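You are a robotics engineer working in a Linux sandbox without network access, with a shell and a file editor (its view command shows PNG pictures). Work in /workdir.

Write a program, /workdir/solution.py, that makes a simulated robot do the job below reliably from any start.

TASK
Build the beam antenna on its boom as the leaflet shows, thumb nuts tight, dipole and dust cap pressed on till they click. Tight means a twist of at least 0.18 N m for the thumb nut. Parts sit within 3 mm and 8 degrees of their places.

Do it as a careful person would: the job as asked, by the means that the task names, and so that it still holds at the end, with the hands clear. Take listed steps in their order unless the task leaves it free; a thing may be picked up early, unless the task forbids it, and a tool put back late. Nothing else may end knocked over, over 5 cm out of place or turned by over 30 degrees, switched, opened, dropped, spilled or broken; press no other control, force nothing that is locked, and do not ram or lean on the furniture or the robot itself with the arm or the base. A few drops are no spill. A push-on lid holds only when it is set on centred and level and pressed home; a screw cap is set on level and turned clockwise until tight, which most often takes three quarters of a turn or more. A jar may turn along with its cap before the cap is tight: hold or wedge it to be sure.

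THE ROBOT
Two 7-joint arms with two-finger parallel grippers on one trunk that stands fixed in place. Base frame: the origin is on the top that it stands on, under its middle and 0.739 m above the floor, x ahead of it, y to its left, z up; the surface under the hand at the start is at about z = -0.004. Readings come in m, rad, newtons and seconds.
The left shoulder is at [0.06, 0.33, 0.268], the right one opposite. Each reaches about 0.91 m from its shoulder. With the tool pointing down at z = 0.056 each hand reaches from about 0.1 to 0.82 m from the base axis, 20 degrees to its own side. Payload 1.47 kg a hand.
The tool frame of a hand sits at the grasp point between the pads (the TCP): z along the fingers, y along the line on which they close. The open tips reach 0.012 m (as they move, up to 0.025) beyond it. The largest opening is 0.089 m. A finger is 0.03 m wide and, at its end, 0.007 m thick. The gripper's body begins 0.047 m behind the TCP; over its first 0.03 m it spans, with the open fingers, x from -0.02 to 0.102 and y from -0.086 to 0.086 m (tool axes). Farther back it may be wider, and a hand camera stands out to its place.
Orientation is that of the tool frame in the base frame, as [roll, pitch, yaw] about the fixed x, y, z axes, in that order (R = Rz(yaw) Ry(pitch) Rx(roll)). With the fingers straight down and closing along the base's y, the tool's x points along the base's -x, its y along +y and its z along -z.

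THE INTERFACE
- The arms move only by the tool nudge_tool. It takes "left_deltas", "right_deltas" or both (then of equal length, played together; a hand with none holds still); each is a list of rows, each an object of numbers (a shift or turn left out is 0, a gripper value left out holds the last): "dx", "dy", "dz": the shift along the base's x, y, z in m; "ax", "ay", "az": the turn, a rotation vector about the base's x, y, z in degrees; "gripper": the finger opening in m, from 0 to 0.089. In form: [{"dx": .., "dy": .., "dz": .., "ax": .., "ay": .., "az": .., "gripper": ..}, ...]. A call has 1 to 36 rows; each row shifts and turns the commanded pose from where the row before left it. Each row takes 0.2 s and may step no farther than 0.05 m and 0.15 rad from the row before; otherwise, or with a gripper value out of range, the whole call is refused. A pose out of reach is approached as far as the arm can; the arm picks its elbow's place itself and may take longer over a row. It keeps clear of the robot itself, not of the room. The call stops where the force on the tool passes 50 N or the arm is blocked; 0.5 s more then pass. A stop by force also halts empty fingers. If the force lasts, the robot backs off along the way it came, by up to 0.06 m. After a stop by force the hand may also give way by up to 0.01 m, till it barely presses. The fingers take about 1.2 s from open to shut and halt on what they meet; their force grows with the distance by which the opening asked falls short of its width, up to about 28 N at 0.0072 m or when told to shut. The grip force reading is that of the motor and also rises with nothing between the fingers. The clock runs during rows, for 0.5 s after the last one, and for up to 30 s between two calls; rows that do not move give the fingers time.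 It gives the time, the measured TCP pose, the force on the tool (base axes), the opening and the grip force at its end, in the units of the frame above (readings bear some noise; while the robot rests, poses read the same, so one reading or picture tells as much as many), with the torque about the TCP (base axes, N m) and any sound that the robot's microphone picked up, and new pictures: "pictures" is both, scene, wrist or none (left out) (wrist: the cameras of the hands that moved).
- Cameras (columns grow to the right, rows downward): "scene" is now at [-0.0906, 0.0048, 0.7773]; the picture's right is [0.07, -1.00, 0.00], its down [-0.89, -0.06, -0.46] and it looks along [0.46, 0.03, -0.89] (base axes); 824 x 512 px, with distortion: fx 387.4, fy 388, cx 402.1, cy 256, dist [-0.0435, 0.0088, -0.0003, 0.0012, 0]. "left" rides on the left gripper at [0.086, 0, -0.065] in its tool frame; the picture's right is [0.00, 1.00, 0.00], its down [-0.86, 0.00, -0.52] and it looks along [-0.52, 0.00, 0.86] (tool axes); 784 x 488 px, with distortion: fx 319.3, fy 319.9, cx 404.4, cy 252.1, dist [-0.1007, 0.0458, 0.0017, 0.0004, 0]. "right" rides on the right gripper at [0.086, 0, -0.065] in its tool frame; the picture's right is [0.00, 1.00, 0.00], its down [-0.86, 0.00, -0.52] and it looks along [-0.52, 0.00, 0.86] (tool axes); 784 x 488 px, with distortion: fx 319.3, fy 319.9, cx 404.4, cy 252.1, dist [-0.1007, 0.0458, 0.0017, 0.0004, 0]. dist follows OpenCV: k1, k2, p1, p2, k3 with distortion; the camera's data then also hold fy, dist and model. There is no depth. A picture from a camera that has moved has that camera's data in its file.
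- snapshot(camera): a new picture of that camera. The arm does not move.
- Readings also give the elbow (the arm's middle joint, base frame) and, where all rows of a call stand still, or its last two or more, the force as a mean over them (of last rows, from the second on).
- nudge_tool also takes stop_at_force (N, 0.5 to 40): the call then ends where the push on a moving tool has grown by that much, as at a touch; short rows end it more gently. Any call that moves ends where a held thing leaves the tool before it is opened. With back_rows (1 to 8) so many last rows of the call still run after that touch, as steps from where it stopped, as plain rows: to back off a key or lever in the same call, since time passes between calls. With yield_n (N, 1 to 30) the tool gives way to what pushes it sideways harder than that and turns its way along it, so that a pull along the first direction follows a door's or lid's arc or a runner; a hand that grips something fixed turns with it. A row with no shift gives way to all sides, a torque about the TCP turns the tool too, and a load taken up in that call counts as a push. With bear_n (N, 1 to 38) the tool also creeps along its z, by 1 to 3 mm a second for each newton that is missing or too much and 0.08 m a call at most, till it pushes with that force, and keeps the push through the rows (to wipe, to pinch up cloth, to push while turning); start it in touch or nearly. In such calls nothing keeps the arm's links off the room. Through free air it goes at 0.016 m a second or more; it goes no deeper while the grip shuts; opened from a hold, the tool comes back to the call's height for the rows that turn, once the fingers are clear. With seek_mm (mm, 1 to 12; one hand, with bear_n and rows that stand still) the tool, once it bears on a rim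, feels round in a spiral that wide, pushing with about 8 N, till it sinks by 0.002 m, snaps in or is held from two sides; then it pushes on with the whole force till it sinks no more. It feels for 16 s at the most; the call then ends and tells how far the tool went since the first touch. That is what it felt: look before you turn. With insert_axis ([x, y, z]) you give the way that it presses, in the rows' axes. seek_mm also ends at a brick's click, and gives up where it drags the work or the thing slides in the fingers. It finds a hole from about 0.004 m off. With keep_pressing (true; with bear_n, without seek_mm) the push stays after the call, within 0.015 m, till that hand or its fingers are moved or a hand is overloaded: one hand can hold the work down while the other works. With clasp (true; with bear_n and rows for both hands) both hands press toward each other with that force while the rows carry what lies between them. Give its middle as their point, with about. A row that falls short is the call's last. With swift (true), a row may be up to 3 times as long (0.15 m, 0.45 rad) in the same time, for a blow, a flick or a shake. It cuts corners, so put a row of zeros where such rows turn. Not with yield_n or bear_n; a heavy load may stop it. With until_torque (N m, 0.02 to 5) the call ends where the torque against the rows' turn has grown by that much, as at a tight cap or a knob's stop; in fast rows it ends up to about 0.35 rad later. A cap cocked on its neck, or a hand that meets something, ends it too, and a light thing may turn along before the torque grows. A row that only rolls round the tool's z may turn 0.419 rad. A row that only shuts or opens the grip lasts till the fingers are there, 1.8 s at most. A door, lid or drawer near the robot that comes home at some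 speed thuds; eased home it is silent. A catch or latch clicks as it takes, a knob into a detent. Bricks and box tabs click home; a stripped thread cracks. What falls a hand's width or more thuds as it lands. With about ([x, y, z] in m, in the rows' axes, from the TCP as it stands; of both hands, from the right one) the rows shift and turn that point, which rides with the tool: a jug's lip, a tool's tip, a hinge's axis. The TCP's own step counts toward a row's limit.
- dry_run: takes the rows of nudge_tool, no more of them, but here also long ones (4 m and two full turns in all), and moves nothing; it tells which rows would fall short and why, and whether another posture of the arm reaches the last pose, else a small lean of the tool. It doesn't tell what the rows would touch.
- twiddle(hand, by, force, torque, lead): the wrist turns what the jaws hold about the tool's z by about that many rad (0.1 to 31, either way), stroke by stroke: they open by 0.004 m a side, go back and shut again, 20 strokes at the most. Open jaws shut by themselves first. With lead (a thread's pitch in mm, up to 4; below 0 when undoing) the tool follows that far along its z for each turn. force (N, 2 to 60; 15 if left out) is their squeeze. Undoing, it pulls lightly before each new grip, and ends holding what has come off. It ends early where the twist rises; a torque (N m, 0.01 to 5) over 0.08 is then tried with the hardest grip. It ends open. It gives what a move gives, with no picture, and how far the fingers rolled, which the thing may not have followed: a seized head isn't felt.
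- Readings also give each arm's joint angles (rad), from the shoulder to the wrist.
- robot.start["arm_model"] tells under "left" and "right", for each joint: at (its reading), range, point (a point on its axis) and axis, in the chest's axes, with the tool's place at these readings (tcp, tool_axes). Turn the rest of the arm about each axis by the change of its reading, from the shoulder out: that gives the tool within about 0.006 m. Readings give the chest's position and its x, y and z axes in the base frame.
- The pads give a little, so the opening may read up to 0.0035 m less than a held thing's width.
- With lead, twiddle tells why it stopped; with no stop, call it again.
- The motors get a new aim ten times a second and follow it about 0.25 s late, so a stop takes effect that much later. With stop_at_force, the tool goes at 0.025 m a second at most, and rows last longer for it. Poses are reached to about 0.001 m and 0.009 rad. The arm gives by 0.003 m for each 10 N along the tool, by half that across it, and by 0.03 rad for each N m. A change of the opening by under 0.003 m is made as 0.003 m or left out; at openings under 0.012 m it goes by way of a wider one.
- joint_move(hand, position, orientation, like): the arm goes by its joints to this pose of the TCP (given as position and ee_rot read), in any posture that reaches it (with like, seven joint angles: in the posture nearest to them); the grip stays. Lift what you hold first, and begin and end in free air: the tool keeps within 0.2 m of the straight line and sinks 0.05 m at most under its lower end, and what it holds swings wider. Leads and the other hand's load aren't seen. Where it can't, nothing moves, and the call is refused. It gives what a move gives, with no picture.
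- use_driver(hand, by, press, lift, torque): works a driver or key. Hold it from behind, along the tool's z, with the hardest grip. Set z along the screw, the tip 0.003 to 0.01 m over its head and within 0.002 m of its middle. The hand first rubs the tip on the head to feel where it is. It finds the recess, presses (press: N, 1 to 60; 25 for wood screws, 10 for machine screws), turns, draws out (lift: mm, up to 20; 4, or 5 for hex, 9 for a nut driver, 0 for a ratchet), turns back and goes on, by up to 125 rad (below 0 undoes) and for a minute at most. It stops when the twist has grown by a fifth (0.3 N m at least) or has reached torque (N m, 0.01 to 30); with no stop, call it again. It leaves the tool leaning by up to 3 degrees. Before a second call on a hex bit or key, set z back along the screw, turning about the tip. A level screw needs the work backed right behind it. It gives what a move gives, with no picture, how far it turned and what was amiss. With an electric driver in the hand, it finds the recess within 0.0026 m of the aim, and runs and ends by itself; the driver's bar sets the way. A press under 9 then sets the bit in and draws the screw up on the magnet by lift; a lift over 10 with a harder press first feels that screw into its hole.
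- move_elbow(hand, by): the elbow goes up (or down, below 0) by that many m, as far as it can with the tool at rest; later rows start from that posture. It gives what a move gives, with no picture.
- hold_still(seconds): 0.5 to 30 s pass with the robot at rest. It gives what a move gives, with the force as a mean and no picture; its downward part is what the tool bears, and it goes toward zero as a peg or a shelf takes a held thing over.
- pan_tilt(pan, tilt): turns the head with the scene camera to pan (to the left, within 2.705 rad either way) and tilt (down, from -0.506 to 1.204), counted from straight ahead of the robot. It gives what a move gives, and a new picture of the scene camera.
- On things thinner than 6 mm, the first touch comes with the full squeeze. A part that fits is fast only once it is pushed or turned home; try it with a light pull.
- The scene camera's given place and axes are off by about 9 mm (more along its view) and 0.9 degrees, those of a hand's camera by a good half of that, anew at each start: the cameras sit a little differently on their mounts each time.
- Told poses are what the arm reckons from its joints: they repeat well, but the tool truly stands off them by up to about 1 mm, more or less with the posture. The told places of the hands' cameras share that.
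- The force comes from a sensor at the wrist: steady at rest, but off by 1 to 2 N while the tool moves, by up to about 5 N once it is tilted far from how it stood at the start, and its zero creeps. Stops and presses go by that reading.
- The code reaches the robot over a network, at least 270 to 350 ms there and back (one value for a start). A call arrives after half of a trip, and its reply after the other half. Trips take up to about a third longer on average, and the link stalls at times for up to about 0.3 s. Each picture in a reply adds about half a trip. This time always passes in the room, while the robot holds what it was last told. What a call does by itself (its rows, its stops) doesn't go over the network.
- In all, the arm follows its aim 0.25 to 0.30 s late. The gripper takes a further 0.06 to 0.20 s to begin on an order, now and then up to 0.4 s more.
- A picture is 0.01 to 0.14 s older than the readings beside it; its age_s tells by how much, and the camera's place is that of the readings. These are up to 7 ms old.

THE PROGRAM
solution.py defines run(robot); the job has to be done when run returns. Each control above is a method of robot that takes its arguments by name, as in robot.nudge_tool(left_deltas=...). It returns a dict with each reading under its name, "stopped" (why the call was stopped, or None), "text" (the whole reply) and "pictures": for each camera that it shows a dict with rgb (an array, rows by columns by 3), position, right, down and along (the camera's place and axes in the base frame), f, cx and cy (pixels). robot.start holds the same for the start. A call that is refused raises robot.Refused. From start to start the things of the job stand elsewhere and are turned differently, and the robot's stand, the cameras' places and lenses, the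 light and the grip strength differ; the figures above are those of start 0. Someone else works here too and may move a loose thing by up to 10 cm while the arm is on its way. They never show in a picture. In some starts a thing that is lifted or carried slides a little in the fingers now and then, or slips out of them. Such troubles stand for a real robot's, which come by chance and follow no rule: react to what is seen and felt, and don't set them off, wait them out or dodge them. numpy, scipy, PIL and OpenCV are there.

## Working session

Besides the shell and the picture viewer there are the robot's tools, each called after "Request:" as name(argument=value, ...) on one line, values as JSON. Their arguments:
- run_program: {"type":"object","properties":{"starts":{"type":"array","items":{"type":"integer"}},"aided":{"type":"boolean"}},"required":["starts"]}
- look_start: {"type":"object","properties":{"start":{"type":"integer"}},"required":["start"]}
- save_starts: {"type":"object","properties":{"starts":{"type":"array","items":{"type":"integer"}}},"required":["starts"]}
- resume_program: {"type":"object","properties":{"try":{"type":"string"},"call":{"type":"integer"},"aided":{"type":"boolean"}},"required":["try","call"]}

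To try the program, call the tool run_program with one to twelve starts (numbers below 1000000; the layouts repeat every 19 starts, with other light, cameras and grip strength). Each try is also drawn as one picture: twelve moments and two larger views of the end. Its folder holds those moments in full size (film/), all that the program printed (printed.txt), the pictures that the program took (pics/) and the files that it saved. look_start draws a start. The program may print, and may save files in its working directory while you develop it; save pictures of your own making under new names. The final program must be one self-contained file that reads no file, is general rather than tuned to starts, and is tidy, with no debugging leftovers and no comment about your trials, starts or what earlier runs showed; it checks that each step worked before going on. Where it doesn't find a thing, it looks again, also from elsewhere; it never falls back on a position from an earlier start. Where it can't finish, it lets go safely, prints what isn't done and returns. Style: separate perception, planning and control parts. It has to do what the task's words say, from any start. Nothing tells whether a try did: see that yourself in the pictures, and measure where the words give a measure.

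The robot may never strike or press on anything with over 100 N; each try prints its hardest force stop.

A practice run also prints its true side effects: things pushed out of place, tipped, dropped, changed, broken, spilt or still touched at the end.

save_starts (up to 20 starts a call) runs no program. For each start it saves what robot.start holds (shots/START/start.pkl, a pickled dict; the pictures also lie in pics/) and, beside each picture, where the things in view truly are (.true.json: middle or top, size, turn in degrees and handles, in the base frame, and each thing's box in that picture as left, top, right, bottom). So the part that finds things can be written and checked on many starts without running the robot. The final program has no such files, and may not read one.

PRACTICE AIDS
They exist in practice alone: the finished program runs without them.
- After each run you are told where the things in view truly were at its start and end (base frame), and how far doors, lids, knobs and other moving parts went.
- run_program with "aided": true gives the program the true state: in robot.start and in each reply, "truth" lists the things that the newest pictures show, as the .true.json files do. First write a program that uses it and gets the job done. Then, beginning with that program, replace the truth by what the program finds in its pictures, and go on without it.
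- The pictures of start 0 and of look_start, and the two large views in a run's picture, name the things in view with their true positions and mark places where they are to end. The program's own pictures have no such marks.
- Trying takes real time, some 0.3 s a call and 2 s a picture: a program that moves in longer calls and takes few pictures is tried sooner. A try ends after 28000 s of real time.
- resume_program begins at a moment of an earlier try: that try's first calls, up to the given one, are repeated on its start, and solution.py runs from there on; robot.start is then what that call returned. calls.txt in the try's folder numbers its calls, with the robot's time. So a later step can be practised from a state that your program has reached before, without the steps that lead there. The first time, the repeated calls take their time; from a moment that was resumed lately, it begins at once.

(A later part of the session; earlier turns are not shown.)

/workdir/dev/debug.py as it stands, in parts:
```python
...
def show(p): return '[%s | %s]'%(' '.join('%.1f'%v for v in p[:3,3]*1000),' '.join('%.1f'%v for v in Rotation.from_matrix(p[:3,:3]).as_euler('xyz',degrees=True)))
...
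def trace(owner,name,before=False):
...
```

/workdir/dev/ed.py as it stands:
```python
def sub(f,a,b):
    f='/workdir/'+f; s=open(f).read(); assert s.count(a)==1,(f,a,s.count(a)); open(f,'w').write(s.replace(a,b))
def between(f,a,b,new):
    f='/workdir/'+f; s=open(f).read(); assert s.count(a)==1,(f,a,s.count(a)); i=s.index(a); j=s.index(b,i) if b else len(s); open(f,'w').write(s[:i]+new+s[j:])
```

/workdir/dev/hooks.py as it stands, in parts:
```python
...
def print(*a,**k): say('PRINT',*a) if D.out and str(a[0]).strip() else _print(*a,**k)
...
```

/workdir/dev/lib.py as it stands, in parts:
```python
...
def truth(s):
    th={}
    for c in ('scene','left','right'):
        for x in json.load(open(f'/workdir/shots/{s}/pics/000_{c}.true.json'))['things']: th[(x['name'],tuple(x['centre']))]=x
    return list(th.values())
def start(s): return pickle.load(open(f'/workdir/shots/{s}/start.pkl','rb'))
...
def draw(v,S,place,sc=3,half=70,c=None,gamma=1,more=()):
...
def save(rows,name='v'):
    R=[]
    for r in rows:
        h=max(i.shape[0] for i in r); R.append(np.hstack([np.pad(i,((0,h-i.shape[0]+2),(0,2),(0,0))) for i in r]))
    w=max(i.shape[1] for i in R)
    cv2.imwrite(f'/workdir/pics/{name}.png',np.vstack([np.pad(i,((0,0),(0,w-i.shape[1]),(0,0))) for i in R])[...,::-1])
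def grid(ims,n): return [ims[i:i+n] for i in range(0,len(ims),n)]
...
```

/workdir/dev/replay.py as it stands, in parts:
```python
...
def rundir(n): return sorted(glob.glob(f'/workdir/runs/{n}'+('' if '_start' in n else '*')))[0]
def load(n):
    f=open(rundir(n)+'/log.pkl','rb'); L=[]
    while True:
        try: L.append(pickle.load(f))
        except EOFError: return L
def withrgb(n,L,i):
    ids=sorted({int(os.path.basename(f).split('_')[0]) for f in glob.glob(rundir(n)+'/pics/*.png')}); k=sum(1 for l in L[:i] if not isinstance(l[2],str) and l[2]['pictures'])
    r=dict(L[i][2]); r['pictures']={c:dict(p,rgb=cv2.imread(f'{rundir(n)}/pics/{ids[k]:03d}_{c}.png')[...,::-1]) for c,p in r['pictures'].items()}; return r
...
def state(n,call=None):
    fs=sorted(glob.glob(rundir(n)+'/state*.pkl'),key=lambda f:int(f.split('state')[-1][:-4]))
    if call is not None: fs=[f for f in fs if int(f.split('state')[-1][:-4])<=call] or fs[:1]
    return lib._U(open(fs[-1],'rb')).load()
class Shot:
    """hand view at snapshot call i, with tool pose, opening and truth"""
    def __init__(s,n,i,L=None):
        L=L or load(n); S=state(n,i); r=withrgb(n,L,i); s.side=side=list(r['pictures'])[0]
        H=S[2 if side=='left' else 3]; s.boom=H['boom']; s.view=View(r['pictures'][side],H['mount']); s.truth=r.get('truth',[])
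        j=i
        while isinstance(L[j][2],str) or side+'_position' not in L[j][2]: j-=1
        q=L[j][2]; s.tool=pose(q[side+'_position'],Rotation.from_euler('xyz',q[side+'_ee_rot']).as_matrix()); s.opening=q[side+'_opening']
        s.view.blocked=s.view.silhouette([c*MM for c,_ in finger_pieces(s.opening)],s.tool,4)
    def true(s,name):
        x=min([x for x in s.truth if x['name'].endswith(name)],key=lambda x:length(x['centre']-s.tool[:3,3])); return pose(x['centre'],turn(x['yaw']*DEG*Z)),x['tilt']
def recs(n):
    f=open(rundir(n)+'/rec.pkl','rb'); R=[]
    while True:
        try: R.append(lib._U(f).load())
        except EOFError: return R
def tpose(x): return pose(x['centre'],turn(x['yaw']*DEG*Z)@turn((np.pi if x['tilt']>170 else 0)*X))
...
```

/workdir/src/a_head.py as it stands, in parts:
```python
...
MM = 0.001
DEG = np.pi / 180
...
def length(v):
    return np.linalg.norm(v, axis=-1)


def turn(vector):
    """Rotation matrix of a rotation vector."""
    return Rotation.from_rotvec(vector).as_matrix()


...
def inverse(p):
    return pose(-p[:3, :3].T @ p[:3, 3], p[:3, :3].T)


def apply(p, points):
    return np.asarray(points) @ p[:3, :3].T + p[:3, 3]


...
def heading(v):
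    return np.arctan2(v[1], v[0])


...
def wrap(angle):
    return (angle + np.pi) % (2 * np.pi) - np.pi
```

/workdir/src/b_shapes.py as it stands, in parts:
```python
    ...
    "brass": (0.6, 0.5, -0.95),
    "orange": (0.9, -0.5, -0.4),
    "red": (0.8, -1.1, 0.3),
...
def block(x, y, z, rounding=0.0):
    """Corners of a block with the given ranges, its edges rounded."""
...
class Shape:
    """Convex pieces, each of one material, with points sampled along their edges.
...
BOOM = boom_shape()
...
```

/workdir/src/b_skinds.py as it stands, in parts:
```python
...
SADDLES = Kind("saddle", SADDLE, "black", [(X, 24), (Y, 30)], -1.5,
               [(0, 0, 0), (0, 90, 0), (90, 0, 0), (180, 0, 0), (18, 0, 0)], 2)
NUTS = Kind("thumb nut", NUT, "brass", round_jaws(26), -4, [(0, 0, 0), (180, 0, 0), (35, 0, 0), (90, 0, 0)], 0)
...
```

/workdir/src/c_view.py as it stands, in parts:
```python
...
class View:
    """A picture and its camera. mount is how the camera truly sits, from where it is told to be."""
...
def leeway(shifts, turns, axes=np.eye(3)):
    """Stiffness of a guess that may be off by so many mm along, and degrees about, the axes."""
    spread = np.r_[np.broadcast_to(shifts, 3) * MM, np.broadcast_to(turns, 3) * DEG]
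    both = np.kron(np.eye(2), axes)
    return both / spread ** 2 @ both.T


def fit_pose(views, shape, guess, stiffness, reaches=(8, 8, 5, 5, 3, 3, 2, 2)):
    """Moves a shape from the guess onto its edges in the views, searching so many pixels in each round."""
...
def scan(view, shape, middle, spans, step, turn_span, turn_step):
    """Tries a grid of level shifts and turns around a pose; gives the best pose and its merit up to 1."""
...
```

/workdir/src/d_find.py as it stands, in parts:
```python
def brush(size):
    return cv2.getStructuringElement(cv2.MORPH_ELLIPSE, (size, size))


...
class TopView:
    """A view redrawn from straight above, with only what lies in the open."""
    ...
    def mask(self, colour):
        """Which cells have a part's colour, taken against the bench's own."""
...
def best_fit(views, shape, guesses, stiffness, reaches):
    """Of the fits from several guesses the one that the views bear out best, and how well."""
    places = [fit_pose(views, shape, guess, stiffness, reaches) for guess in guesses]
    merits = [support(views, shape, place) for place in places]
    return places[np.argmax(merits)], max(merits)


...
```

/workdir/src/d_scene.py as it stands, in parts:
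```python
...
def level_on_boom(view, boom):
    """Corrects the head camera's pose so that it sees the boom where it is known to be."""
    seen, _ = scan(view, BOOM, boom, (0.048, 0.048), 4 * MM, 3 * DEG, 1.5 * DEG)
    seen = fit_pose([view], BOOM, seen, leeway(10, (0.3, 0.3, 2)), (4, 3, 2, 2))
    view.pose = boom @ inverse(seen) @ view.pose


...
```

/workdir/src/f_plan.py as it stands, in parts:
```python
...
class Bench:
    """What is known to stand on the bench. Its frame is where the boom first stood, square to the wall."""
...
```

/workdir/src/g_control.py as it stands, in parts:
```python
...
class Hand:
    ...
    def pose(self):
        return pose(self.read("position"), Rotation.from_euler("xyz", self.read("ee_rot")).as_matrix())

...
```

```bash
cd /workdir && cat > dev/tr.sh <<'E'
#!/bin/bash
case $1 in *_start*) g=$1;; *) g="$1*";; esac
for f in /workdir/runs/$g/trace.txt; do echo "== ${f:14:-10}"; grep -v -e '^  File' -e '^     *[a-z~^]' -e '^$' -e Traceback $f | sed -e 's/ mm from the red end//' -e 's/; trying again//' -e 's/: the force on the tool changed.*/ TOUCH/' -e 's/; the commanded pose.*//' -e "s/nudge_tool//" -e 's/  */ /g' | awk -v a=${2:-0} -v b=${3:-99999} '$1+0>=a && $1+0<=b || $1 !~ /^[0-9]+$/' | cut -c1-${W:-230}; done
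E
cat > dev/odd.sh <<'E'
#!/bin/bash
# notable lines only, repeats within one build folded
W=${W:-170} /workdir/dev/tr.sh $1 $2 $3 | awk '/^==/{print; delete n; b=""; next} /## build/{delete n; b=$0; next} / miss /{m++; next} /hole:/{if(m>2)print "   misses",m; m=0} /TUMBLED|FAILED|failed|PRINT|SLID|EMPTY|REFUSED|BOOM|## [^b]|END|Error/ || (/ > / && !/twiddle|heard: snap$/) || (/identify/ && /tilt ([2-9][0-9]|1[0-9][0-9])$/) {k=$0; gsub(/[-0-9. ]/,"",k); if (n[k]++<'${N:-2}') {if(b)print b; b=""; print}}' 
E
for s in 1 4 5 8 17; do dev/odd.sh 018_start$s; done
```

```text
== 018_start1
 56 92 ## build dipole 106
 63 105 identify dipole [322.7 274.8 17.4 | 103.3 90.0 -46.8] 0.62 err [-1.3 -1.2 -0.6] yaw -126.0 tilt 90
 66 113 identify dipole [323.7 275.3 18.1 | -115.9 -90.0 -34.4] 0.66 err [-0.3 -0.7 0.1] yaw -126.0 tilt 90
 66 113 PRINT no grip on the dipole is in reach
 73 126 PRINT no grip on the dipole is in reach
144 269 FAILED the dipole 106 could not be fitted
166 309 TUMBLED dust cap [547.1 -436.5 36.1 | 90.0 15.0 165.0]
168 313 ## build dust cap 106
175 323 identify dust cap [537.4 -432.6 7.2 | 90.0 -0.0 145.9] 0.86 err [-0.6 0.4 0.2] yaw -34.0 tilt 90
242 429 ## press_home right dust cap 106 mm fr
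255 450 PRINT the dust cap 106 did not click
258 453 ## near_seat right dust cap 106 mm fr
265 463 ## press_home right dust cap 106 mm fr
277 484 PRINT the dust cap 106 did not click
280 487 ## near_seat right dust cap 106 mm fr
512 846 FAILED the dust cap 106 could not be fitted
537 895 TUMBLED saddle [585.3 -254.9 36.2 | 90.0 -0.0 -0.0]
539 899 ## build saddle 31
547 911 identify saddle [588.6 -251.9 12.9 | 90.0 -0.0 7.7] 0.71 err [-0.4 1.1 0.9] yaw 8.0 tilt 90
561 936 inspect SLID [-2.5 2.9 4.6] sup 0.64 open 24.0 err [-0.8 4.1 -1.1] yaw 8.0 tilt 90
561 936 ## put_down right
565 952 > {'stop_at_force': 3} z26.9 F [0.2, 0.2, 1.6] stopped in row 12 (right hand) TOUCH
644 1083 TUMBLED red element [559.7 419.6 36.4 | 0.0 55.0 -120.0]
646 1086 ## build red element 31
653 1098 identify red element [553.3 409.4 -0.1 | 0.0 0.0 -120.2] 0.89 err [ 0.3 -0.6 -1.1] yaw 60.0 tilt 180
666 1119 inspect SLID [ 0.1 -1.9 0.6] sup 0.89 open 12.0 err [ 0.8 -0.9 1.7] yaw 60.0 tilt 180
715 1205 TUMBLED thumb nut [279.1 -491.7 36.1 | 90.0 -30.0 120.0]
717 1208 ## build thumb nut 31
724 1219 identify thumb nut [272.3 -480.4 10.2 | 90.0 -0.0 118.7] 0.57 err [-0.7 0.6 0.2] yaw -61.0 tilt 90
727 1228 identify thumb nut [272.4 -480.4 10.3 | 90.0 -0.0 119.0] 0.61 err [-0.6 0.6 0.3] yaw -61.0 tilt 90
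732 1242 > {'stop_at_force': 6} z24.9 F [-0.1, -0.1, 1.0] stopped in row 11 (right hand) TOUCH
733 1243 PRINT the right hand stopped: stopped in row 11 (right hand) TOUCH
759 1291 inspect SLID [2.3 0. 5.3] sup 0.56 open 25.2 err [2.3 1. 0.8] yaw -62.0 tilt 90
764 1299 inspect SLID [-2.9 3.5 2.3] sup 0.84 open 25.2 err [ 0.6 0.4 -1.6] yaw 30.0 tilt 5
777 1320 > {} z115.5 F [-2.8, -1.7, -0.3] stops so far: 1, the hardest at 50 N | stopped in row 3 (right hand): the force on the tool passed its limit at 50 N (the readin
781 1328 END cpu 93
== 018_start4
 56 91 ## build dipole 106
 63 102 identify dipole [322.5 234.8 20.3 | 116.8 90.0 26.3] 0.66 err [ 0.5 -0.2 0.3] yaw -24.0 tilt 90
 66 113 identify dipole [322.8 234.8 20.7 | 86.2 90.0 -4.4] 0.64 err [ 0.8 -0.2 0.7] yaw -24.0 tilt 90
 79 138 ## pass_on left
104 183 inspect SLID [0.5 4.9 0.4] sup 0.69 open 30.0 err [ 0.7 -0.1 0.4] yaw -81.0 tilt 1
159 271 TUMBLED dust cap [633.5 -264.8 38.7 | -90.0 30.0 180.0]
161 275 ## build dust cap 106
168 285 EMPTY dust cap [633.5 -264.8 8.8 | 0.0 0.0 0.0]
234 398 EMPTY dust cap [616.4 -292.8 8.8 | -0.0 -0.0 -171.1]
241 414 identify dust cap [301.6 356.6 37.9 | 38.8 1.3 -39.5] 0.19 err [-331.4 620.6 -1.1] yaw -180.0 tilt 90
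247 424 PRINT no loose dust cap was found
305 521 PRINT no loose dust cap was found
923 1588 FAILED the dust cap 106 could not be fitted
924 1590 END cpu 87
== 018_start5
 57 97 ## build dipole 106
 64 110 identify dipole [383.4 442.4 5.5 | 147.1 90.0 50.7] 0.69 err [-0.6 0.4 0.5] yaw 81.0 tilt 90
 77 132 ## pass_on left
161 274 inspect SLID [ 4.2 -4.1 -1.3] sup 0.73 open 20.8 err [ 0.3 -6.1 1.1] yaw -107.0 tilt 0
164 283 > {} z73.3 F [0.6, 0.1, -0.4] heard: thud
164 283 TUMBLED dust cap [506.2 -468.6 80.1 | -155.9 -56.8 76.8]
166 286 ## build dust cap 106
173 298 EMPTY dust cap [506.2 -468.6 0.2 | 0.0 0.0 0.0]
230 395 PRINT no loose dust cap was found
287 489 PRINT no loose dust cap was found
858 1456 FAILED the dust cap 106 could not be fitted
859 1460 END cpu 80
== 018_start8
 57 90 ## build dipole 106
 64 101 identify dipole [296.2 370.6 16.5 | 88.5 83.0 -9.1] 0.74 err [ 0.2 -0.4 -0.5] yaw 180.0 tilt 91
 69 114 > {'stop_at_force': 6} z43.0 F [0.2, -0.3, 0.6] stopped in row 11 (left hand) TOUCH
 70 116 PRINT the left hand stopped: stopped in row 11 (left hand) TOUCH
 78 128 identify dipole [296.5 371.2 16.5 | 100.8 83.7 2.9] 0.73 err [ 0.5 0.2 -0.5] yaw 180.0 tilt 91
 83 141 > {'stop_at_force': 6} z42.5 F [-0.7, -0.2, 0.8] stopped in row 10 (left hand) TOUCH
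 84 142 PRINT the left hand stopped: stopped in row 10 (left hand) TOUCH
225 418 FAILED the dipole 106 could not be fitted
248 461 TUMBLED dust cap [615.4 -415.1 36.0 | 90.0 60.0 180.0]
250 465 ## build dust cap 106
258 477 EMPTY dust cap [615.4 -415.1 6.1 | 0.0 0.0 0.0]
268 493 EMPTY dust cap [578.6 -467.2 6.1 | 0.0 -0.0 -177.7]
323 584 PRINT no loose dust cap was found
375 670 REFUSED joint_move was refused: it found no way there; nothing moved
381 680 PRINT no loose dust cap was found
433 764 REFUSED joint_move was refused: it found no way there; nothing moved
957 1629 FAILED the dust cap 106 could not be fitted
958 1632 END cpu 123
== 018_start17
 56 92 ## build dipole 106
 63 105 identify dipole [215.3 282.1 8.7 | 104.3 90.0 18.0] 0.66 err [-0.7 -0.9 -0.3] yaw -176.0 tilt 90
 66 112 identify dipole [215.5 282.4 8.8 | 122.9 87.1 36.9] 0.73 err [-0.5 -0.6 -0.2] yaw -176.0 tilt 90
 71 124 > {'stop_at_force': 6} z26.7 F [0.1, -0.1, 0.6] stopped in row 11 (left hand) TOUCH
 72 126 PRINT the left hand stopped: stopped in row 11 (left hand) TOUCH
 85 154 > {'stop_at_force': 6} z26.9 F [-0.6, 0.1, 2.1] stopped in row 10 (left hand) TOUCH
 86 155 PRINT the left hand stopped: stopped in row 10 (left hand) TOUCH
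230 466 FAILED the dipole 106 could not be fitted
250 500 > joint_move {} z89.5 F [-0.3, -1.7, 0.4] stopped (right hand): the held thing left the tool
250 500 tumble failed the right arm stopped: stopped (right hand): the held thing left the tool
252 504 ## build dust cap 106
262 519 identify dust cap [456.3 -412.9 3.4 | 90.0 -0.0 -166.7] 0.85 err [-0.7 0.1 0.4] yaw 12.0 tilt 90
332 627 ## press_home right dust cap 106 mm fr
348 652 PRINT the dust cap 106 did not click
351 655 ## near_seat right dust cap 106 mm fr
358 665 ## press_home right dust cap 106 mm fr
370 685 PRINT the dust cap 106 did not click
373 689 ## near_seat right dust cap 106 mm fr
604 1040 FAILED the dust cap 106 could not be fitted
627 1082 REFUSED joint_move was refused: it found no way there; nothing moved
632 1094 TUMBLED saddle [469.2 -528.7 32.5 | 90.0 -90.0 -90.0]
634 1097 ## build saddle 31
641 1108 identify saddle [476.8 -514.6 5.9 | -123.6 90.0 65.1] 0.64 err [-0.2 -0.6 0.9] yaw -173.0 tilt 90
644 1116 identify saddle [477.2 -514.8 5.4 | -170.9 90.0 16.4] 0.60 err [ 0.2 -0.8 0.4] yaw -173.0 tilt 90
656 1137 ## put_down right
660 1148 > {'stop_at_force': 3} z22.7 F [-0.8, -0.5, 1.3] stopped in row 11 (right hand) TOUCH
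735 1272 TUMBLED red element [302.3 197.2 32.4 | 0.0 -55.0 -120.0]
737 1276 ## build red element 31
749 1298 PRINT the red element has been moved
776 1341 inspect SLID [ 1.5 -2.5 0.7] sup 0.88 open 12.0 err [0.7 0.2 0.6] yaw 78.0 tilt 0
807 1397 > {'stop_at_force': 6} z27.7 F [-0.7, -1.9, 0.2] stopped in row 11 (right hand) TOUCH
808 1399 tumble failed the right hand stopped: stopped in row 11 (right hand) TOUCH
809 1400 ## build thumb nut 31
828 1432 PRINT the thumb nut has shifted in the fingers
853 1473 END cpu 95
```

```bash
cd /workdir && dev/tr.sh 018_start8 56 70; dev/tr.sh 018_start17 60 72; dev/tr.sh 018_start1 759 781; cat > /tmp/a.py <<'E'
import sys; sys.path.insert(0,'/workdir/dev')
from replay import *
def pic(n,i,sc=0.6):
    L=load(n)
    while L[i][0]!='snapshot': i-=1
    im=np.ascontiguousarray(list(withrgb(n,L,i)['pictures'].values())[0]['rgb']); im=cv2.resize(im,None,fx=sc,fy=sc,interpolation=cv2.INTER_AREA)
    return cv2.putText(im,f'{n[4:]}:{i}',(3,14),0,.45,(255,255,0))
save(grid([pic('018_start1',63),pic('018_start1',66),pic('018_start8',64),pic('018_start8',68),pic('018_start17',66),pic('018_start17',70)],3))
E
python /tmp/a.py; sed -n '3,7p' /tmp/a.py >> dev/replay.py
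```

```text
== 018_start8
 57 90 ## build dipole 106
 64 101 identify dipole [296.2 370.6 16.5 | 88.5 83.0 -9.1] 0.74 err [ 0.2 -0.4 -0.5] yaw 180.0 tilt 91
 64 101 take left grip(w4 lean90 c6.1) slant 7 spare 16
 69 114 > {'stop_at_force': 6} z43.0 F [0.2, -0.3, 0.6] stopped in row 11 (left hand) TOUCH
 70 116 PRINT the left hand stopped: stopped in row 11 (left hand) TOUCH
== 018_start17
 63 105 identify dipole [215.3 282.1 8.7 | 104.3 90.0 18.0] 0.66 err [-0.7 -0.9 -0.3] yaw -176.0 tilt 90
 66 112 identify dipole [215.5 282.4 8.8 | 122.9 87.1 36.9] 0.73 err [-0.5 -0.6 -0.2] yaw -176.0 tilt 90
 66 112 take left grip(w4 lean90 c6.9) slant 13 spare 16
 71 124 > {'stop_at_force': 6} z26.7 F [0.1, -0.1, 0.6] stopped in row 11 (left hand) TOUCH
 72 126 PRINT the left hand stopped: stopped in row 11 (left hand) TOUCH
== 018_start1
759 1291 inspect SLID [2.3 0. 5.3] sup 0.56 open 25.2 err [2.3 1. 0.8] yaw -62.0 tilt 90
764 1299 inspect SLID [-2.9 3.5 2.3] sup 0.84 open 25.2 err [ 0.6 0.4 -1.6] yaw 30.0 tilt 5
777 1320 > {} z115.5 F [-2.8, -1.7, -0.3] stops so far: 1, the hardest at 50 N | stopped in row 3 (right hand): the force on the tool passed its limit at 50 N (the readings are from after the stop)
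777 1320 hole: part [2.4 0.6 2.8] seen [ 0.5 -0. 0. ] cam [-0.4 0.4 0.8] F [-0.5 -0.8 3.7]
781 1328 END cpu 93
```

View /workdir/pics/v.png

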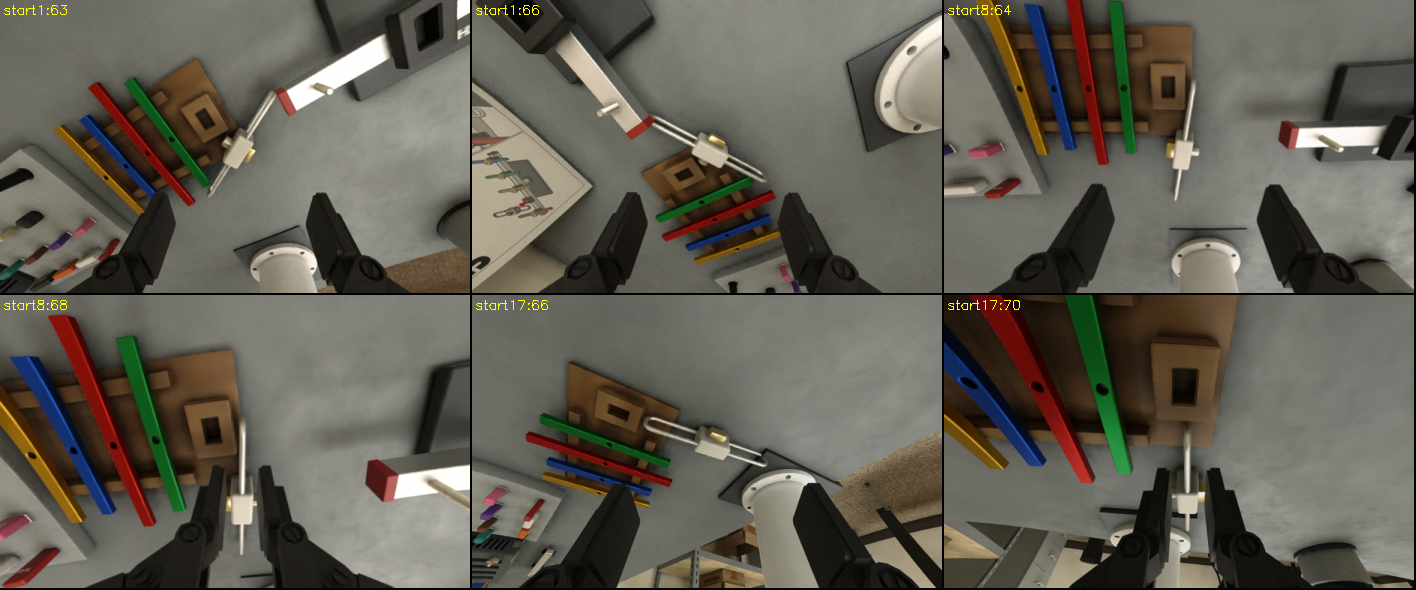

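```bash
cd /workdir && cat > /tmp/a.py <<'E'
import sys; sys.path.insert(0,'/workdir/dev')
from replay import *
for s in range(19):
    T={x['name']:x for x in truth(s)}
    if 'element rest' not in T: continue
    r=T['element rest']; R=pose(r['centre'],turn(r['yaw']*DEG*Z)); b=T['antenna boom']; B=pose(b['centre'],turn(b['yaw']*DEG*Z))
    if s in(11,12,13): print(r['size'],[(k[:4],(apply(inverse(R),T[k]['centre'])/MM).round()) for k in T if 'ment' in k[-5:] or 'dipole' in k])
    print(s,show(inverse(B)@R),end='; ')
n='018_start8'; L=load(n); ims=[]
for i in (64,68):
    s=Shot(n,i,L); r=[x for x in s.truth if x['name']=='element rest'][0]; R=pose(r['centre'],turn(r['yaw']*DEG*Z)); R[2,3]=s.boom[2,3]
    S=Shape([(block((-86,86),(-62,62),(0,6)),'orange'),(block((-86,48),(-48,-36),(6,18)),'red'),(block((-86,48),(36,48),(6,18)),'red'),(block((47,81),(-23,23),(6,19)),'gold')],spacing=3,top_only=True)
    ims.append(draw(s.view,S,R,2,(170,130),gamma=.7))
save([ims,[pic('018_start3',180,.57),pic('018_start4',234,.57),pic('018_start8',268,.57)]])
E
python /tmp/a.py
```

```text
5 [-329.2 -50.1 -38.0 | 0.0 0.0 4.0]; 16 [-352.8 84.1 -38.0 | 0.0 0.0 5.0]; 
```

View /workdir/pics/v.png

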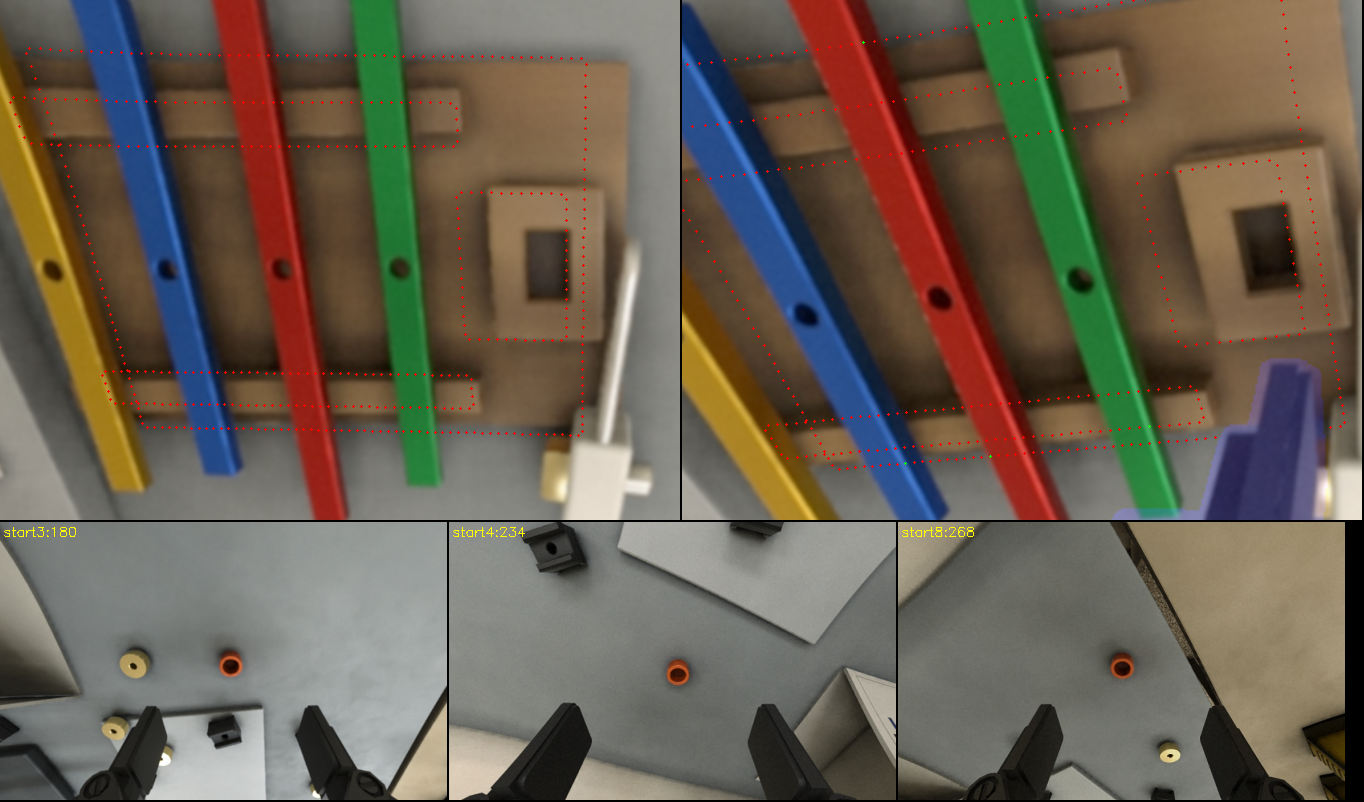

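```bash
cd /workdir && python - <<'E'
import sys; sys.path.insert(0,'dev')
from ed import *
sub('src/b_shapes.py','''    "orange": (0.9''','''    "wood": (1.2, -0.2, -1.0),
    "orange": (0.9''')
sub('src/b_shapes.py','''BOARD = ''','''REST_BLOCKS = [((-100, 100), (-60, 60), (0, 6)), ((57, 93), (-23, 23), (6, 19.5)),
               ((-100, 50), (39, 51), (6, 18)), ((-100, 50), (-51, -39), (6, 18))]
REST = Shape([(block(*ranges), "wood") for ranges in REST_BLOCKS], spacing=5)
BOARD = ''')
E
cat > /tmp/a.py <<'E'
import sys; sys.path.insert(0,'/workdir/dev')
from replay import *
n='018_start8'; L=load(n); ims=[]
for i in (61,64):
    s=Shot(n,i,L); r=[x for x in s.truth if x['name']=='element rest'][0]; R=pose(r['centre'],turn(r['yaw']*DEG*Z)); R[2,3]=s.boom[2,3]
    S=Shape([(block(*b),'wood') for b in REST_BLOCKS],spacing=3,top_only=True)
    ims.append(draw(s.view,S,R,1.7,(200,140),gamma=.7))
save([ims]); print(r,[(x['name'][:4],(apply(inverse(R),x['centre'])/MM).round()) for x in s.truth if x['name'].endswith('ment')])
for s in range(19):
    T={x['name']:x for x in truth(s)}
    b=T['antenna boom']; B=pose(b['centre'],turn(b['yaw']*DEG*Z)); B[2,3]-=0.048
    r=T['red element']; R=pose(r['centre'],turn(r['yaw']*DEG*Z))@pose([0.009,0,-0.022])
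    v=View(start(s)['pictures']['scene']); level_on_boom(v,B); t=time.time()
    p,m=scan(v,REST,B@pose([-0.35,0,0],turn(12*DEG*Z)),(0.12,0.16),6*MM,30*DEG,2.5*DEG); p=fit_pose([v],REST,p,leeway((6,6,.1),(.01,.01,3)),(4,3,2))
    print(s,show(inverse(B)@R),show(inverse(R)@p),'%.2f %.1f'%(m,time.time()-t))
E
python /tmp/a.py
```

```text
{'name': 'element rest', 'centre': [0.369, 0.462, 0.007], 'size': [0.2, 0.12, 0.02], 'yaw': -91.0, 'tilt': 0, 'foot_top_z': [-0.003, 0.017]} [('red ', array([-9.,  1., 22.])), ('gold', array([-85.,  -0.,  22.])), ('gree', array([29.,  1., 22.])), ('blue', array([-47.,   0.,  22.]))]
0 [-325.5 43.0 0.0 | 0.0 0.0 7.0] [0.5 -0.0 -0.0 | -0.0 -0.0 -0.5] 0.74 1.0
1 [-348.5 21.0 0.0 | 0.0 0.0 -3.0] [0.7 -2.0 -0.0 | -0.0 -0.0 -0.1] 0.64 1.0
2 [-358.7 125.4 0.0 | 0.0 0.0 11.0] [-6.4 -4.0 0.0 | -0.0 0.0 0.7] 0.59 0.9
3 [-333.7 -38.1 0.0 | 0.0 0.0 27.0] [55.0 2.2 -0.0 | -0.0 0.0 -0.6] 0.62 1.0
4 [-324.3 -28.1 0.0 | 0.0 0.0 29.0] [-0.4 -1.4 -0.0 | -0.0 0.0 0.3] 0.71 0.8
5 [-329.3 -49.9 0.0 | 0.0 0.0 4.0] [-1.4 2.5 -0.0 | -0.0 0.0 -0.5] 0.76 0.8Traceback (most recent call last):
  File "/tmp/a.py", line 11, in <module>
    b=T['antenna boom']; B=pose(b['centre'],turn(b['yaw']*DEG*Z)); B[2,3]-=0.048
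      ~^^^^^^^^^^^^^^^^
KeyError: 'antenna boom'
```

View /workdir/pics/v.png

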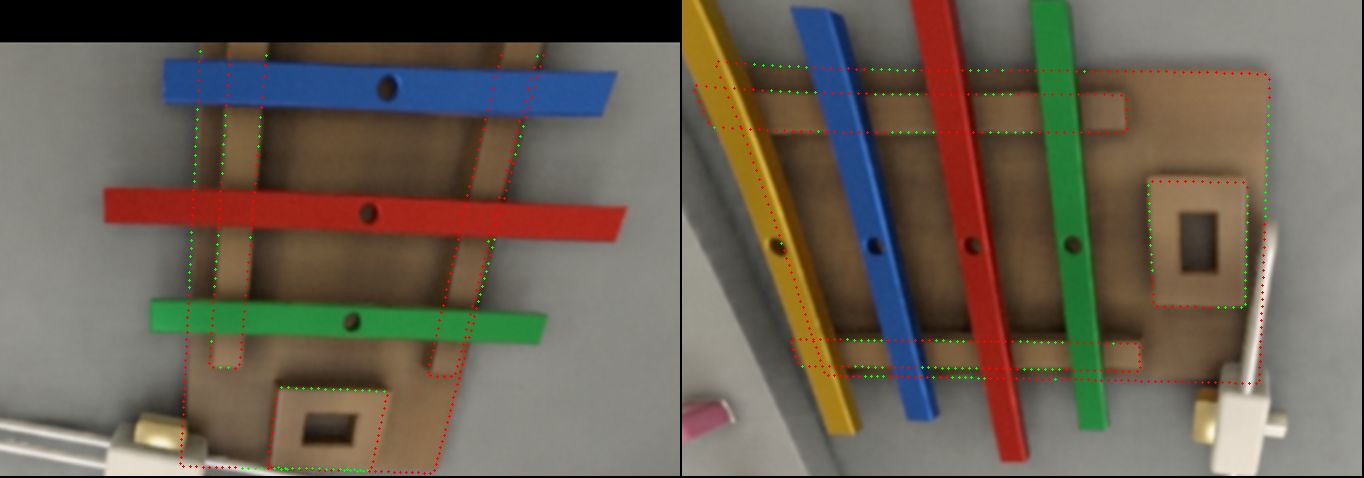

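```bash
cd /workdir && python - <<'E'
import sys; sys.path.insert(0,'dev')
from ed import *
sub('src/b_shapes.py','''    "wood": (1.2, -0.2, -1.0),
''','')
between('src/b_shapes.py','REST_BLOCKS = ','BOARD = ','')
open('src/d_scene.py','a').write('''

def find_slab(mask, frame, size):
    """The pose of a slab of this length and width in a top view's mask, with x along it; None if there is none."""
    solid = cv2.morphologyEx(mask.astype(np.uint8), cv2.MORPH_CLOSE, brush(5))
    solid = cv2.morphologyEx(solid, cv2.MORPH_OPEN, brush(35))
    for rim in cv2.findContours(solid, cv2.RETR_EXTERNAL, cv2.CHAIN_APPROX_SIMPLE)[0]:
        middle, sides, angle = cv2.minAreaRect(rim)
        if np.abs(np.sort(sides)[::-1] * TopView.CELL - size).max() < 0.01:
            angle = wrap(2 * (angle + 90 * (sides[1] > sides[0])) * DEG) / 2
            return frame @ pose(np.r_[middle, 0] * TopView.CELL, turn(angle * Z))
    return None
''')
E
cat > /tmp/a.py <<'E'
import sys; sys.path.insert(0,'/workdir/dev')
from replay import *
ims=[]
for n in sorted(glob.glob('/workdir/runs/01[78]*')):
    n=os.path.basename(n); L=load(n); r=next(x for l in L for x in l[2].get('truth',[]) if x['name']=='element rest'); R=tpose(r)
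    for c in (60,720):
        b=state(n,c)[1]; F=b['frame']@pose([Bench.X_RANGE[0],Bench.Y_RANGE[0],0]); p=find_slab(b['clutter'],F,(0.203,0.124))
        print(n,c,p is not None and show(inverse(R)@p),end='   ')
        if c==60: ims.append(np.repeat((b['clutter'][130:430,:260]*255).astype(np.uint8)[...,None],3,2))
    print('')
save(grid(ims,5))
E
python /tmp/a.py
```

```text
017_start11 60 False   017_start11 720 False   
017_start12 60 False   017_start12 720 False   
017_start16 60 False   017_start16 720 False   
017_start9 60 [3.1 -2.7 -9.6 | 0.0 0.0 2.1]   017_start9 720 False   
018_start1 60 [-1.4 -4.4 -10.6 | -0.0 0.0 0.2]   018_start1 720 False   
018_start17 60 [4.9 -1.8 -10.6 | -0.0 -0.0 -2.9]   018_start17 720 False   
018_start3 60 [-7.6 -4.2 -9.9 | 0.0 -0.0 0.6]   018_start3 720 False   
018_start4 60 [-0.2 -3.8 -10.1 | 0.0 0.0 -1.2]   018_start4 720 [-2.2 -4.6 -10.1 | 0.0 0.0 -0.7]   
018_start5 60 [4.8 -1.7 -9.7 | -0.0 0.0 0.1]   018_start5 720 False   
018_start8 60 False   018_start8 720 [-7.3 7.9 -11.0 | -0.0 -0.0 1.9]   
```

View /workdir/pics/v.png

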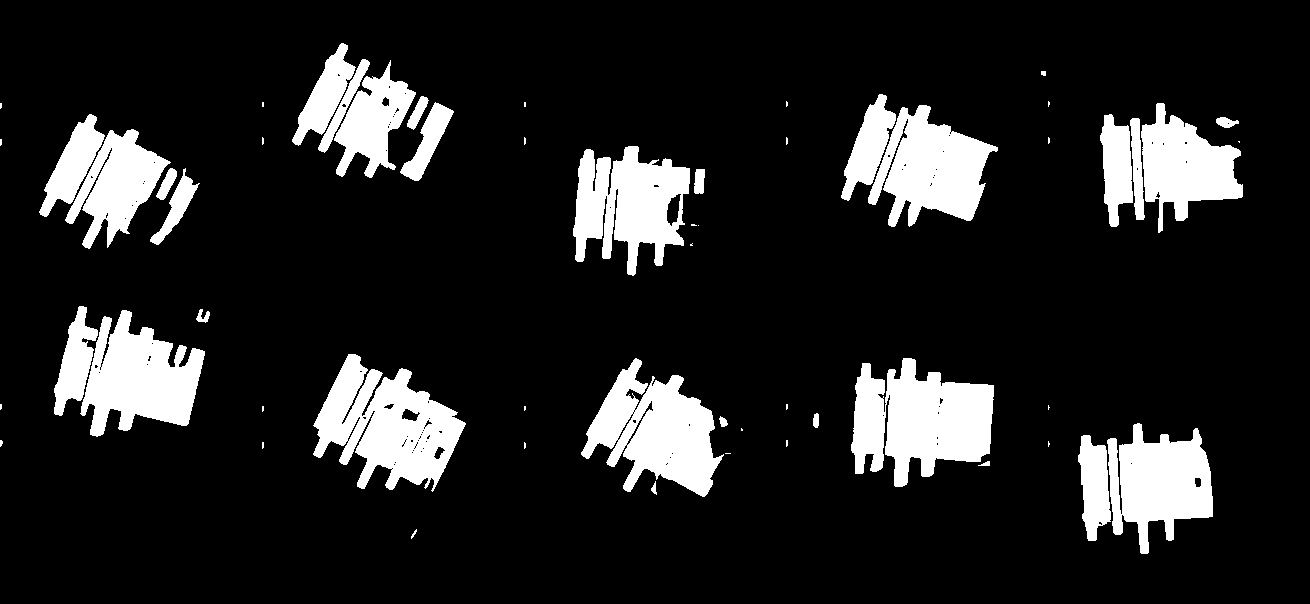

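```bash
cd /workdir && python - <<'E'
import sys; sys.path.insert(0,'dev')
from ed import *
sub('src/b_shapes.py','''    "orange": (0.9''','''    "wood": (1.2, -0.2, -1.0),
    "orange": (0.9''')
sub('src/b_shapes.py','''BOARD = ''','''RACK_BLOCKS = [((-100, 100), (-60, 60), (0, 6)), ((57, 93), (-23, 23), (6, 20)),
               ((-100, 50), (39, 51), (6, 18)), ((-100, 50), (-51, -39), (6, 18))]
RACK = Shape([(block(*ranges), "wood") for ranges in RACK_BLOCKS], spacing=5, top_only=True)
BOARD = ''')
between('src/d_scene.py','def find_slab',None,'''def find_rack(views, around):
    """The wooden rack for the long parts, near a pose, and how well the views bear it out."""
    guesses = [scan(view, RACK, around, (0.1, 0.17), 5 * MM, 33 * DEG, 3 * DEG)[0] for view in views]
    return best_fit(views, RACK, guesses, leeway((6, 6, 0.1), (0.01, 0.01, 3)), (8, 6, 4, 3, 2))
''')
E
cat > /tmp/a.py <<'E'
import sys; sys.path.insert(0,'/workdir/dev')
from replay import *
for n in sorted(glob.glob('/workdir/runs/'+sys.argv[1]+'*')):
    n=os.path.basename(n); L=load(n); r=next(x for l in L for x in l[2].get('truth',[]) if x['name']=='element rest'); R=tpose(r)
    S=[i for i,l in enumerate(L) if l[0]=='snapshot']
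    for line in open(rundir(n)+'/trace.txt'):
        if ' identify dip' in line or ' identify red' in line:
            c=int(line.split()[0]); V=[Shot(n,i,L) for i in [i for i in S if i<=c][-2:]]; t=time.time()
            p,m=find_rack([s.view for s in V],V[0].boom@pose([-0.35,0.02,0],turn(10*DEG*Z)))
            print(n,c,line.split()[3],(apply(inverse(R),p[:3,3])/MM).round()[:2],'%.0f %.2f %.1fs'%(heading((inverse(R)@p)[:3,0])/DEG,m,time.time()-t))
E
python /tmp/a.py 017 > /tmp/o1 & python /tmp/a.py 018; wait; cat /tmp/o1
```

```text
018_start1 63 dipole [1. 1.] -0 0.42 2.1s
018_start1 66 dipole [2. 0.] -0 0.42 2.9s
018_start1 73 dipole [2. 0.] -0 0.43 3.0s
018_start1 80 dipole [2. 0.] -0 0.42 2.5s
018_start1 87 dipole [2. 1.] -0 0.42 2.1s
018_start1 94 dipole [1. 0.] -0 0.42 2.0s
018_start1 101 dipole [2. 1.] -0 0.43 2.2s
018_start1 108 dipole [2. 0.] -0 0.41 2.5s
018_start1 115 dipole [1. 0.] -0 0.43 1.9s
018_start1 122 dipole [2. 0.] -0 0.42 1.9s
018_start1 129 dipole [1. 0.] -0 0.41 2.9s
018_start1 136 dipole [1. 0.] -0 0.44 2.0s
018_start1 143 dipole [1. 0.] -0 0.43 3.4s
018_start1 628 red [0. 0.] -0 0.45 2.3s
018_start1 653 red [0. 0.] -0 0.45 2.2s
018_start17 63 dipole [-0. 35.] -0 0.13 2.3s
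018_start17 66 dipole [ 0. 35.] -0 0.12 1.9s
018_start17 80 dipole [-0. 35.] -0 0.12 2.2s
018_start17 94 dipole [ 0. 35.] -0 0.12 2.0s
018_start17 108 dipole [ 0. 35.] -1 0.12 1.9s
018_start17 122 dipole [-0. 35.] -0 0.12 2.3s
018_start17 136 dipole [ 0. 35.] -0 0.12 2.5s
018_start17 150 dipole [-0. 35.] -0 0.12 2.4s
018_start17 164 dipole [ 0. 35.] -0 0.12 2.0s
018_start17 178 dipole [ 0. 35.] -1 0.12 1.8s
018_start17 192 dipole [ 0. 35.] -0 0.12 1.9s
018_start17 206 dipole [ 0. 35.] -0 0.12 2.1s
018_start17 220 dipole [ 0. 35.] -0 0.12 2.0s
018_start17 223 dipole [ 0. 35.] -0 0.12 2.0s
018_start17 720 red [-0. 36.] 2 0.11 1.9s
018_start17 744 red [128.  68.] -29 0.09 1.8s
018_start17 760 red [-144.  120.] -33 0.14 1.8s
018_start3 64 dipole [ 1. -0.] -0 0.34 2.1s
018_start4 63 dipole [ 0. -1.] 1 0.50 2.1s
018_start4 66 dipole [ 0. -1.] 1 0.45 2.0s
018_start5 64 dipole [-1.  0.] 0 0.41 2.1s
018_start8 64 dipole [-0.  0.] 1 0.42 2.4s
018_start8 78 dipole [-0.  1.] 1 0.38 2.0s
018_start8 92 dipole [-14.   2.] 1 0.31 2.0s
018_start8 106 dipole [-8.  2.] 1 0.33 2.4s
018_start8 120 dipole [-14.   3.] 1 0.31 2.9s
018_start8 134 dipole [0. 3.] 1 0.40 1.8s
018_start8 148 dipole [-14.   4.] 1 0.31 1.9s
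018_start8 162 dipole [0. 6.] 2 0.38 1.8s
018_start8 176 dipole [-6.  6.] 2 0.33 1.9s
018_start8 190 dipole [-6.  7.] 2 0.32 1.9s
018_start8 204 dipole [-6.  9.] 3 0.31 1.9s
018_start8 218 dipole [-6.  9.] 3 0.32 1.8s
017_start11 246 red [10. -1.] 1 0.35 2.2s
017_start11 740 dipole [-0. -1.] 1 0.69 2.2s
017_start12 252 red [-1.  0.] -0 0.40 2.4s
017_start12 721 dipole [-0.  1.] -0 0.65 1.9s
017_start16 252 red [10. -0.] -0 0.36 2.0s
017_start9 242 red [-1.  1.] 0 0.50 1.9s
017_start9 719 dipole [ 0. -0.] 0 0.38 1.9s
017_start9 722 dipole [0. 0.] 0 0.34 1.9s
```

```bash
cd /workdir && sed -i 's/(0.1, 0.17), 5 \* MM, 33/(0.18, 0.1), 5 * MM, 33/' src/d_scene.py && cat > /tmp/a.py <<'E'
import sys; sys.path.insert(0,'/workdir/dev')
from replay import *
n='018_start1'; L=load(n)
for i in range(764,781):
    r=L[i][2]
    if L[i][0]=='nudge_tool':
        rows=L[i][1]['right_deltas']; x=min([x for x in r['truth'] if 'nut' in x['name']],key=lambda x:length(np.array(x['centre'])-r['right_position']))
        print(i,np.sum([[d.get(k,0) for k in('dx','dy','dz')] for d in rows],0)*1000,np.array(r['right_position'])*1000,r.get('right_mean force'),r['right_opening'],x['centre'],x['tilt'])
print(r['right_ee_rot'],r['right_joint angles'])
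def tr(n,i,K):
    L=load(n); s=Shot(n,i,L); r=[r for r in recs(n) if r[0]==i and r[1]=='inspect']
    return [draw(s.view,K.shape,s.tool@r[0][k],3,55) for k in (3,4)] if r else [draw(s.view,None,s.tool@pose(0.02*Z),3,55)]
save([tr(n,759,NUTS)+tr(n,764,NUTS),tr(n,561,SADDLES)+tr('018_start17',828,NUTS)])
E
python /tmp/a.py; dev/tr.sh 018_start17 795 853;  dev/tr.sh 018_start1 720 760
```

```text
765 [ 0.  0. -7.] [349.2 169.  124.6] [-0.18, 0.57, 0.01] 0.0252 [0.359, 0.18, 0.105] 7
766 [ 0. -1.  0.] [349.1 168.1 124.6] [-0.21, 0.46, 0.14] 0.0252 [0.359, 0.179, 0.105] 8
767 [0. 0. 0.] [349.1 168.1 124.6] [-0.2, 0.5, 0.12] 0.0252 [0.359, 0.178, 0.105] 8
768 [ 0. -5.  0.] [349.2 163.1 125. ] None 0.0252 [0.359, 0.173, 0.106] 8
769 [ 0.  0. -2.] [349.4 163.  122.9] [-0.24, 0.63, 0.09] 0.0252 [0.359, 0.173, 0.103] 8
770 [ 0.  0. -2.] [349.6 163.  120.6] [-0.22, 0.54, 0.16] 0.0252 [0.359, 0.173, 0.101] 8
771 [ 0.  0. -2.] [349.4 163.2 120. ] [-0.15, 0.45, 2.43] 0.0252 [0.359, 0.174, 0.101] 8
772 [ 0.  0. -2.] [349.4 163.2 119.9] [-1.03, -1.04, 6.14] 0.0252 [0.359, 0.174, 0.101] 7
773 [0. 5. 8.] [349.2 167.8 125. ] [-0.14, 0.41, 0.1] 0.0252 [0.359, 0.178, 0.105] 8
774 [ 0.  0. -2.] [349.2 168.1 122.6] [-0.32, 0.39, 0.02] 0.0252 [0.359, 0.178, 0.103] 8
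775 [ 0.  0. -2.] [349.2 168.  120.5] [-0.19, 0.33, 0.22] 0.0252 [0.359, 0.178, 0.101] 8
776 [ 0.  0. -2.] [349.3 168.1 119.6] [-0.38, 0.42, 1.1] 0.0252 [0.359, 0.179, 0.1] 8
777 [ 0.  0. -2.] [349.4 166.5 115.5] [-0.71, -0.3, 3.83] 0.0252 [0.361, 0.179, 0.098] 0
778 [0 0 0] [350.6 167.7 117.5] [-0.75, -0.1, 0.29] 0.0376 [0.361, 0.179, 0.098] 0
779 [-24.39 -26.21  27.26] [325.9 141.8 144.9] None 0.0376 [0.361, 0.179, 0.098] 0
[-2.998, -0.506, 0.166] [0.192, -0.206, 0.007, 2.456, 0.333, 0.4, -0.278]
== 018_start17
802 1384 identify thumb nut [173.2 -380.0 0.2 | 0.0 -0.0 165.6] 0.90 err [ 0.2 -0. 0.2] yaw -60.0 tilt 0
802 1384 take right grip(w26 lean45 c3.9) slant 45 spare 16
807 1397 > {'stop_at_force': 6} z27.7 F [-0.7, -1.9, 0.2] stopped in row 11 (right hand) TOUCH
808 1399 tumble failed the right hand stopped: stopped in row 11 (right hand) TOUCH
809 1400 ## build thumb nut 31
816 1412 identify thumb nut [173.2 -380.1 0.2 | 0.0 0.0 34.4] 0.85 err [ 0.2 -0.1 0.2] yaw -60.0 tilt 0
816 1412 take right grip(w26 lean30 c3.3) slant 30 spare 16
828 1432 PRINT the thumb nut has shifted in the fingers
836 1445 inspect [0.1 0.1 0. ] sup 0.30 open 25.7 err [0.3 0. 0.8] yaw -81.0 tilt 0
847 1462 hole: part [-0.5 -0.1 6.7] seen [-0.3 -0.3 0. ] cam [ 0.4 0.8 -0.5] F [-1.1 -1.5 4.2]
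853 1473 END cpu 95
== 018_start1
724 1219 identify thumb nut [272.3 -480.4 10.2 | 90.0 -0.0 118.7] 0.57 err [-0.7 0.6 0.2] yaw -61.0 tilt 90
727 1228 identify thumb nut [272.4 -480.4 10.3 | 90.0 -0.0 119.0] 0.61 err [-0.6 0.6 0.3] yaw -61.0 tilt 90
727 1228 take right grip(w26 lean60 c3.8) slant 30 spare 16
732 1242 > {'stop_at_force': 6} z24.9 F [-0.1, -0.1, 1.0] stopped in row 11 (right hand) TOUCH
733 1243 PRINT the right hand stopped: stopped in row 11 (right hand) TOUCH
741 1260 identify thumb nut [274.8 -478.8 6.6 | 30.3 -2.4 123.9] 0.42 err [ 1.8 2.2 -3.4] yaw -61.0 tilt 90
744 1266 identify thumb nut [272.8 -480.7 10.1 | 90.0 0.0 119.0] 0.58 err [-0.2 0.3 0.1] yaw -61.0 tilt 90
747 1271 identify thumb nut [272.9 -480.8 10.5 | 90.0 0.0 118.6] 0.57 err [-0.1 0.2 0.5] yaw -61.0 tilt 90
747 1271 take right grip(w26 lean60 c3.8) slant 30 spare 16
759 1291 inspect SLID [2.3 0. 5.3] sup 0.56 open 25.2 err [2.3 1. 0.8] yaw -62.0 tilt 90
```

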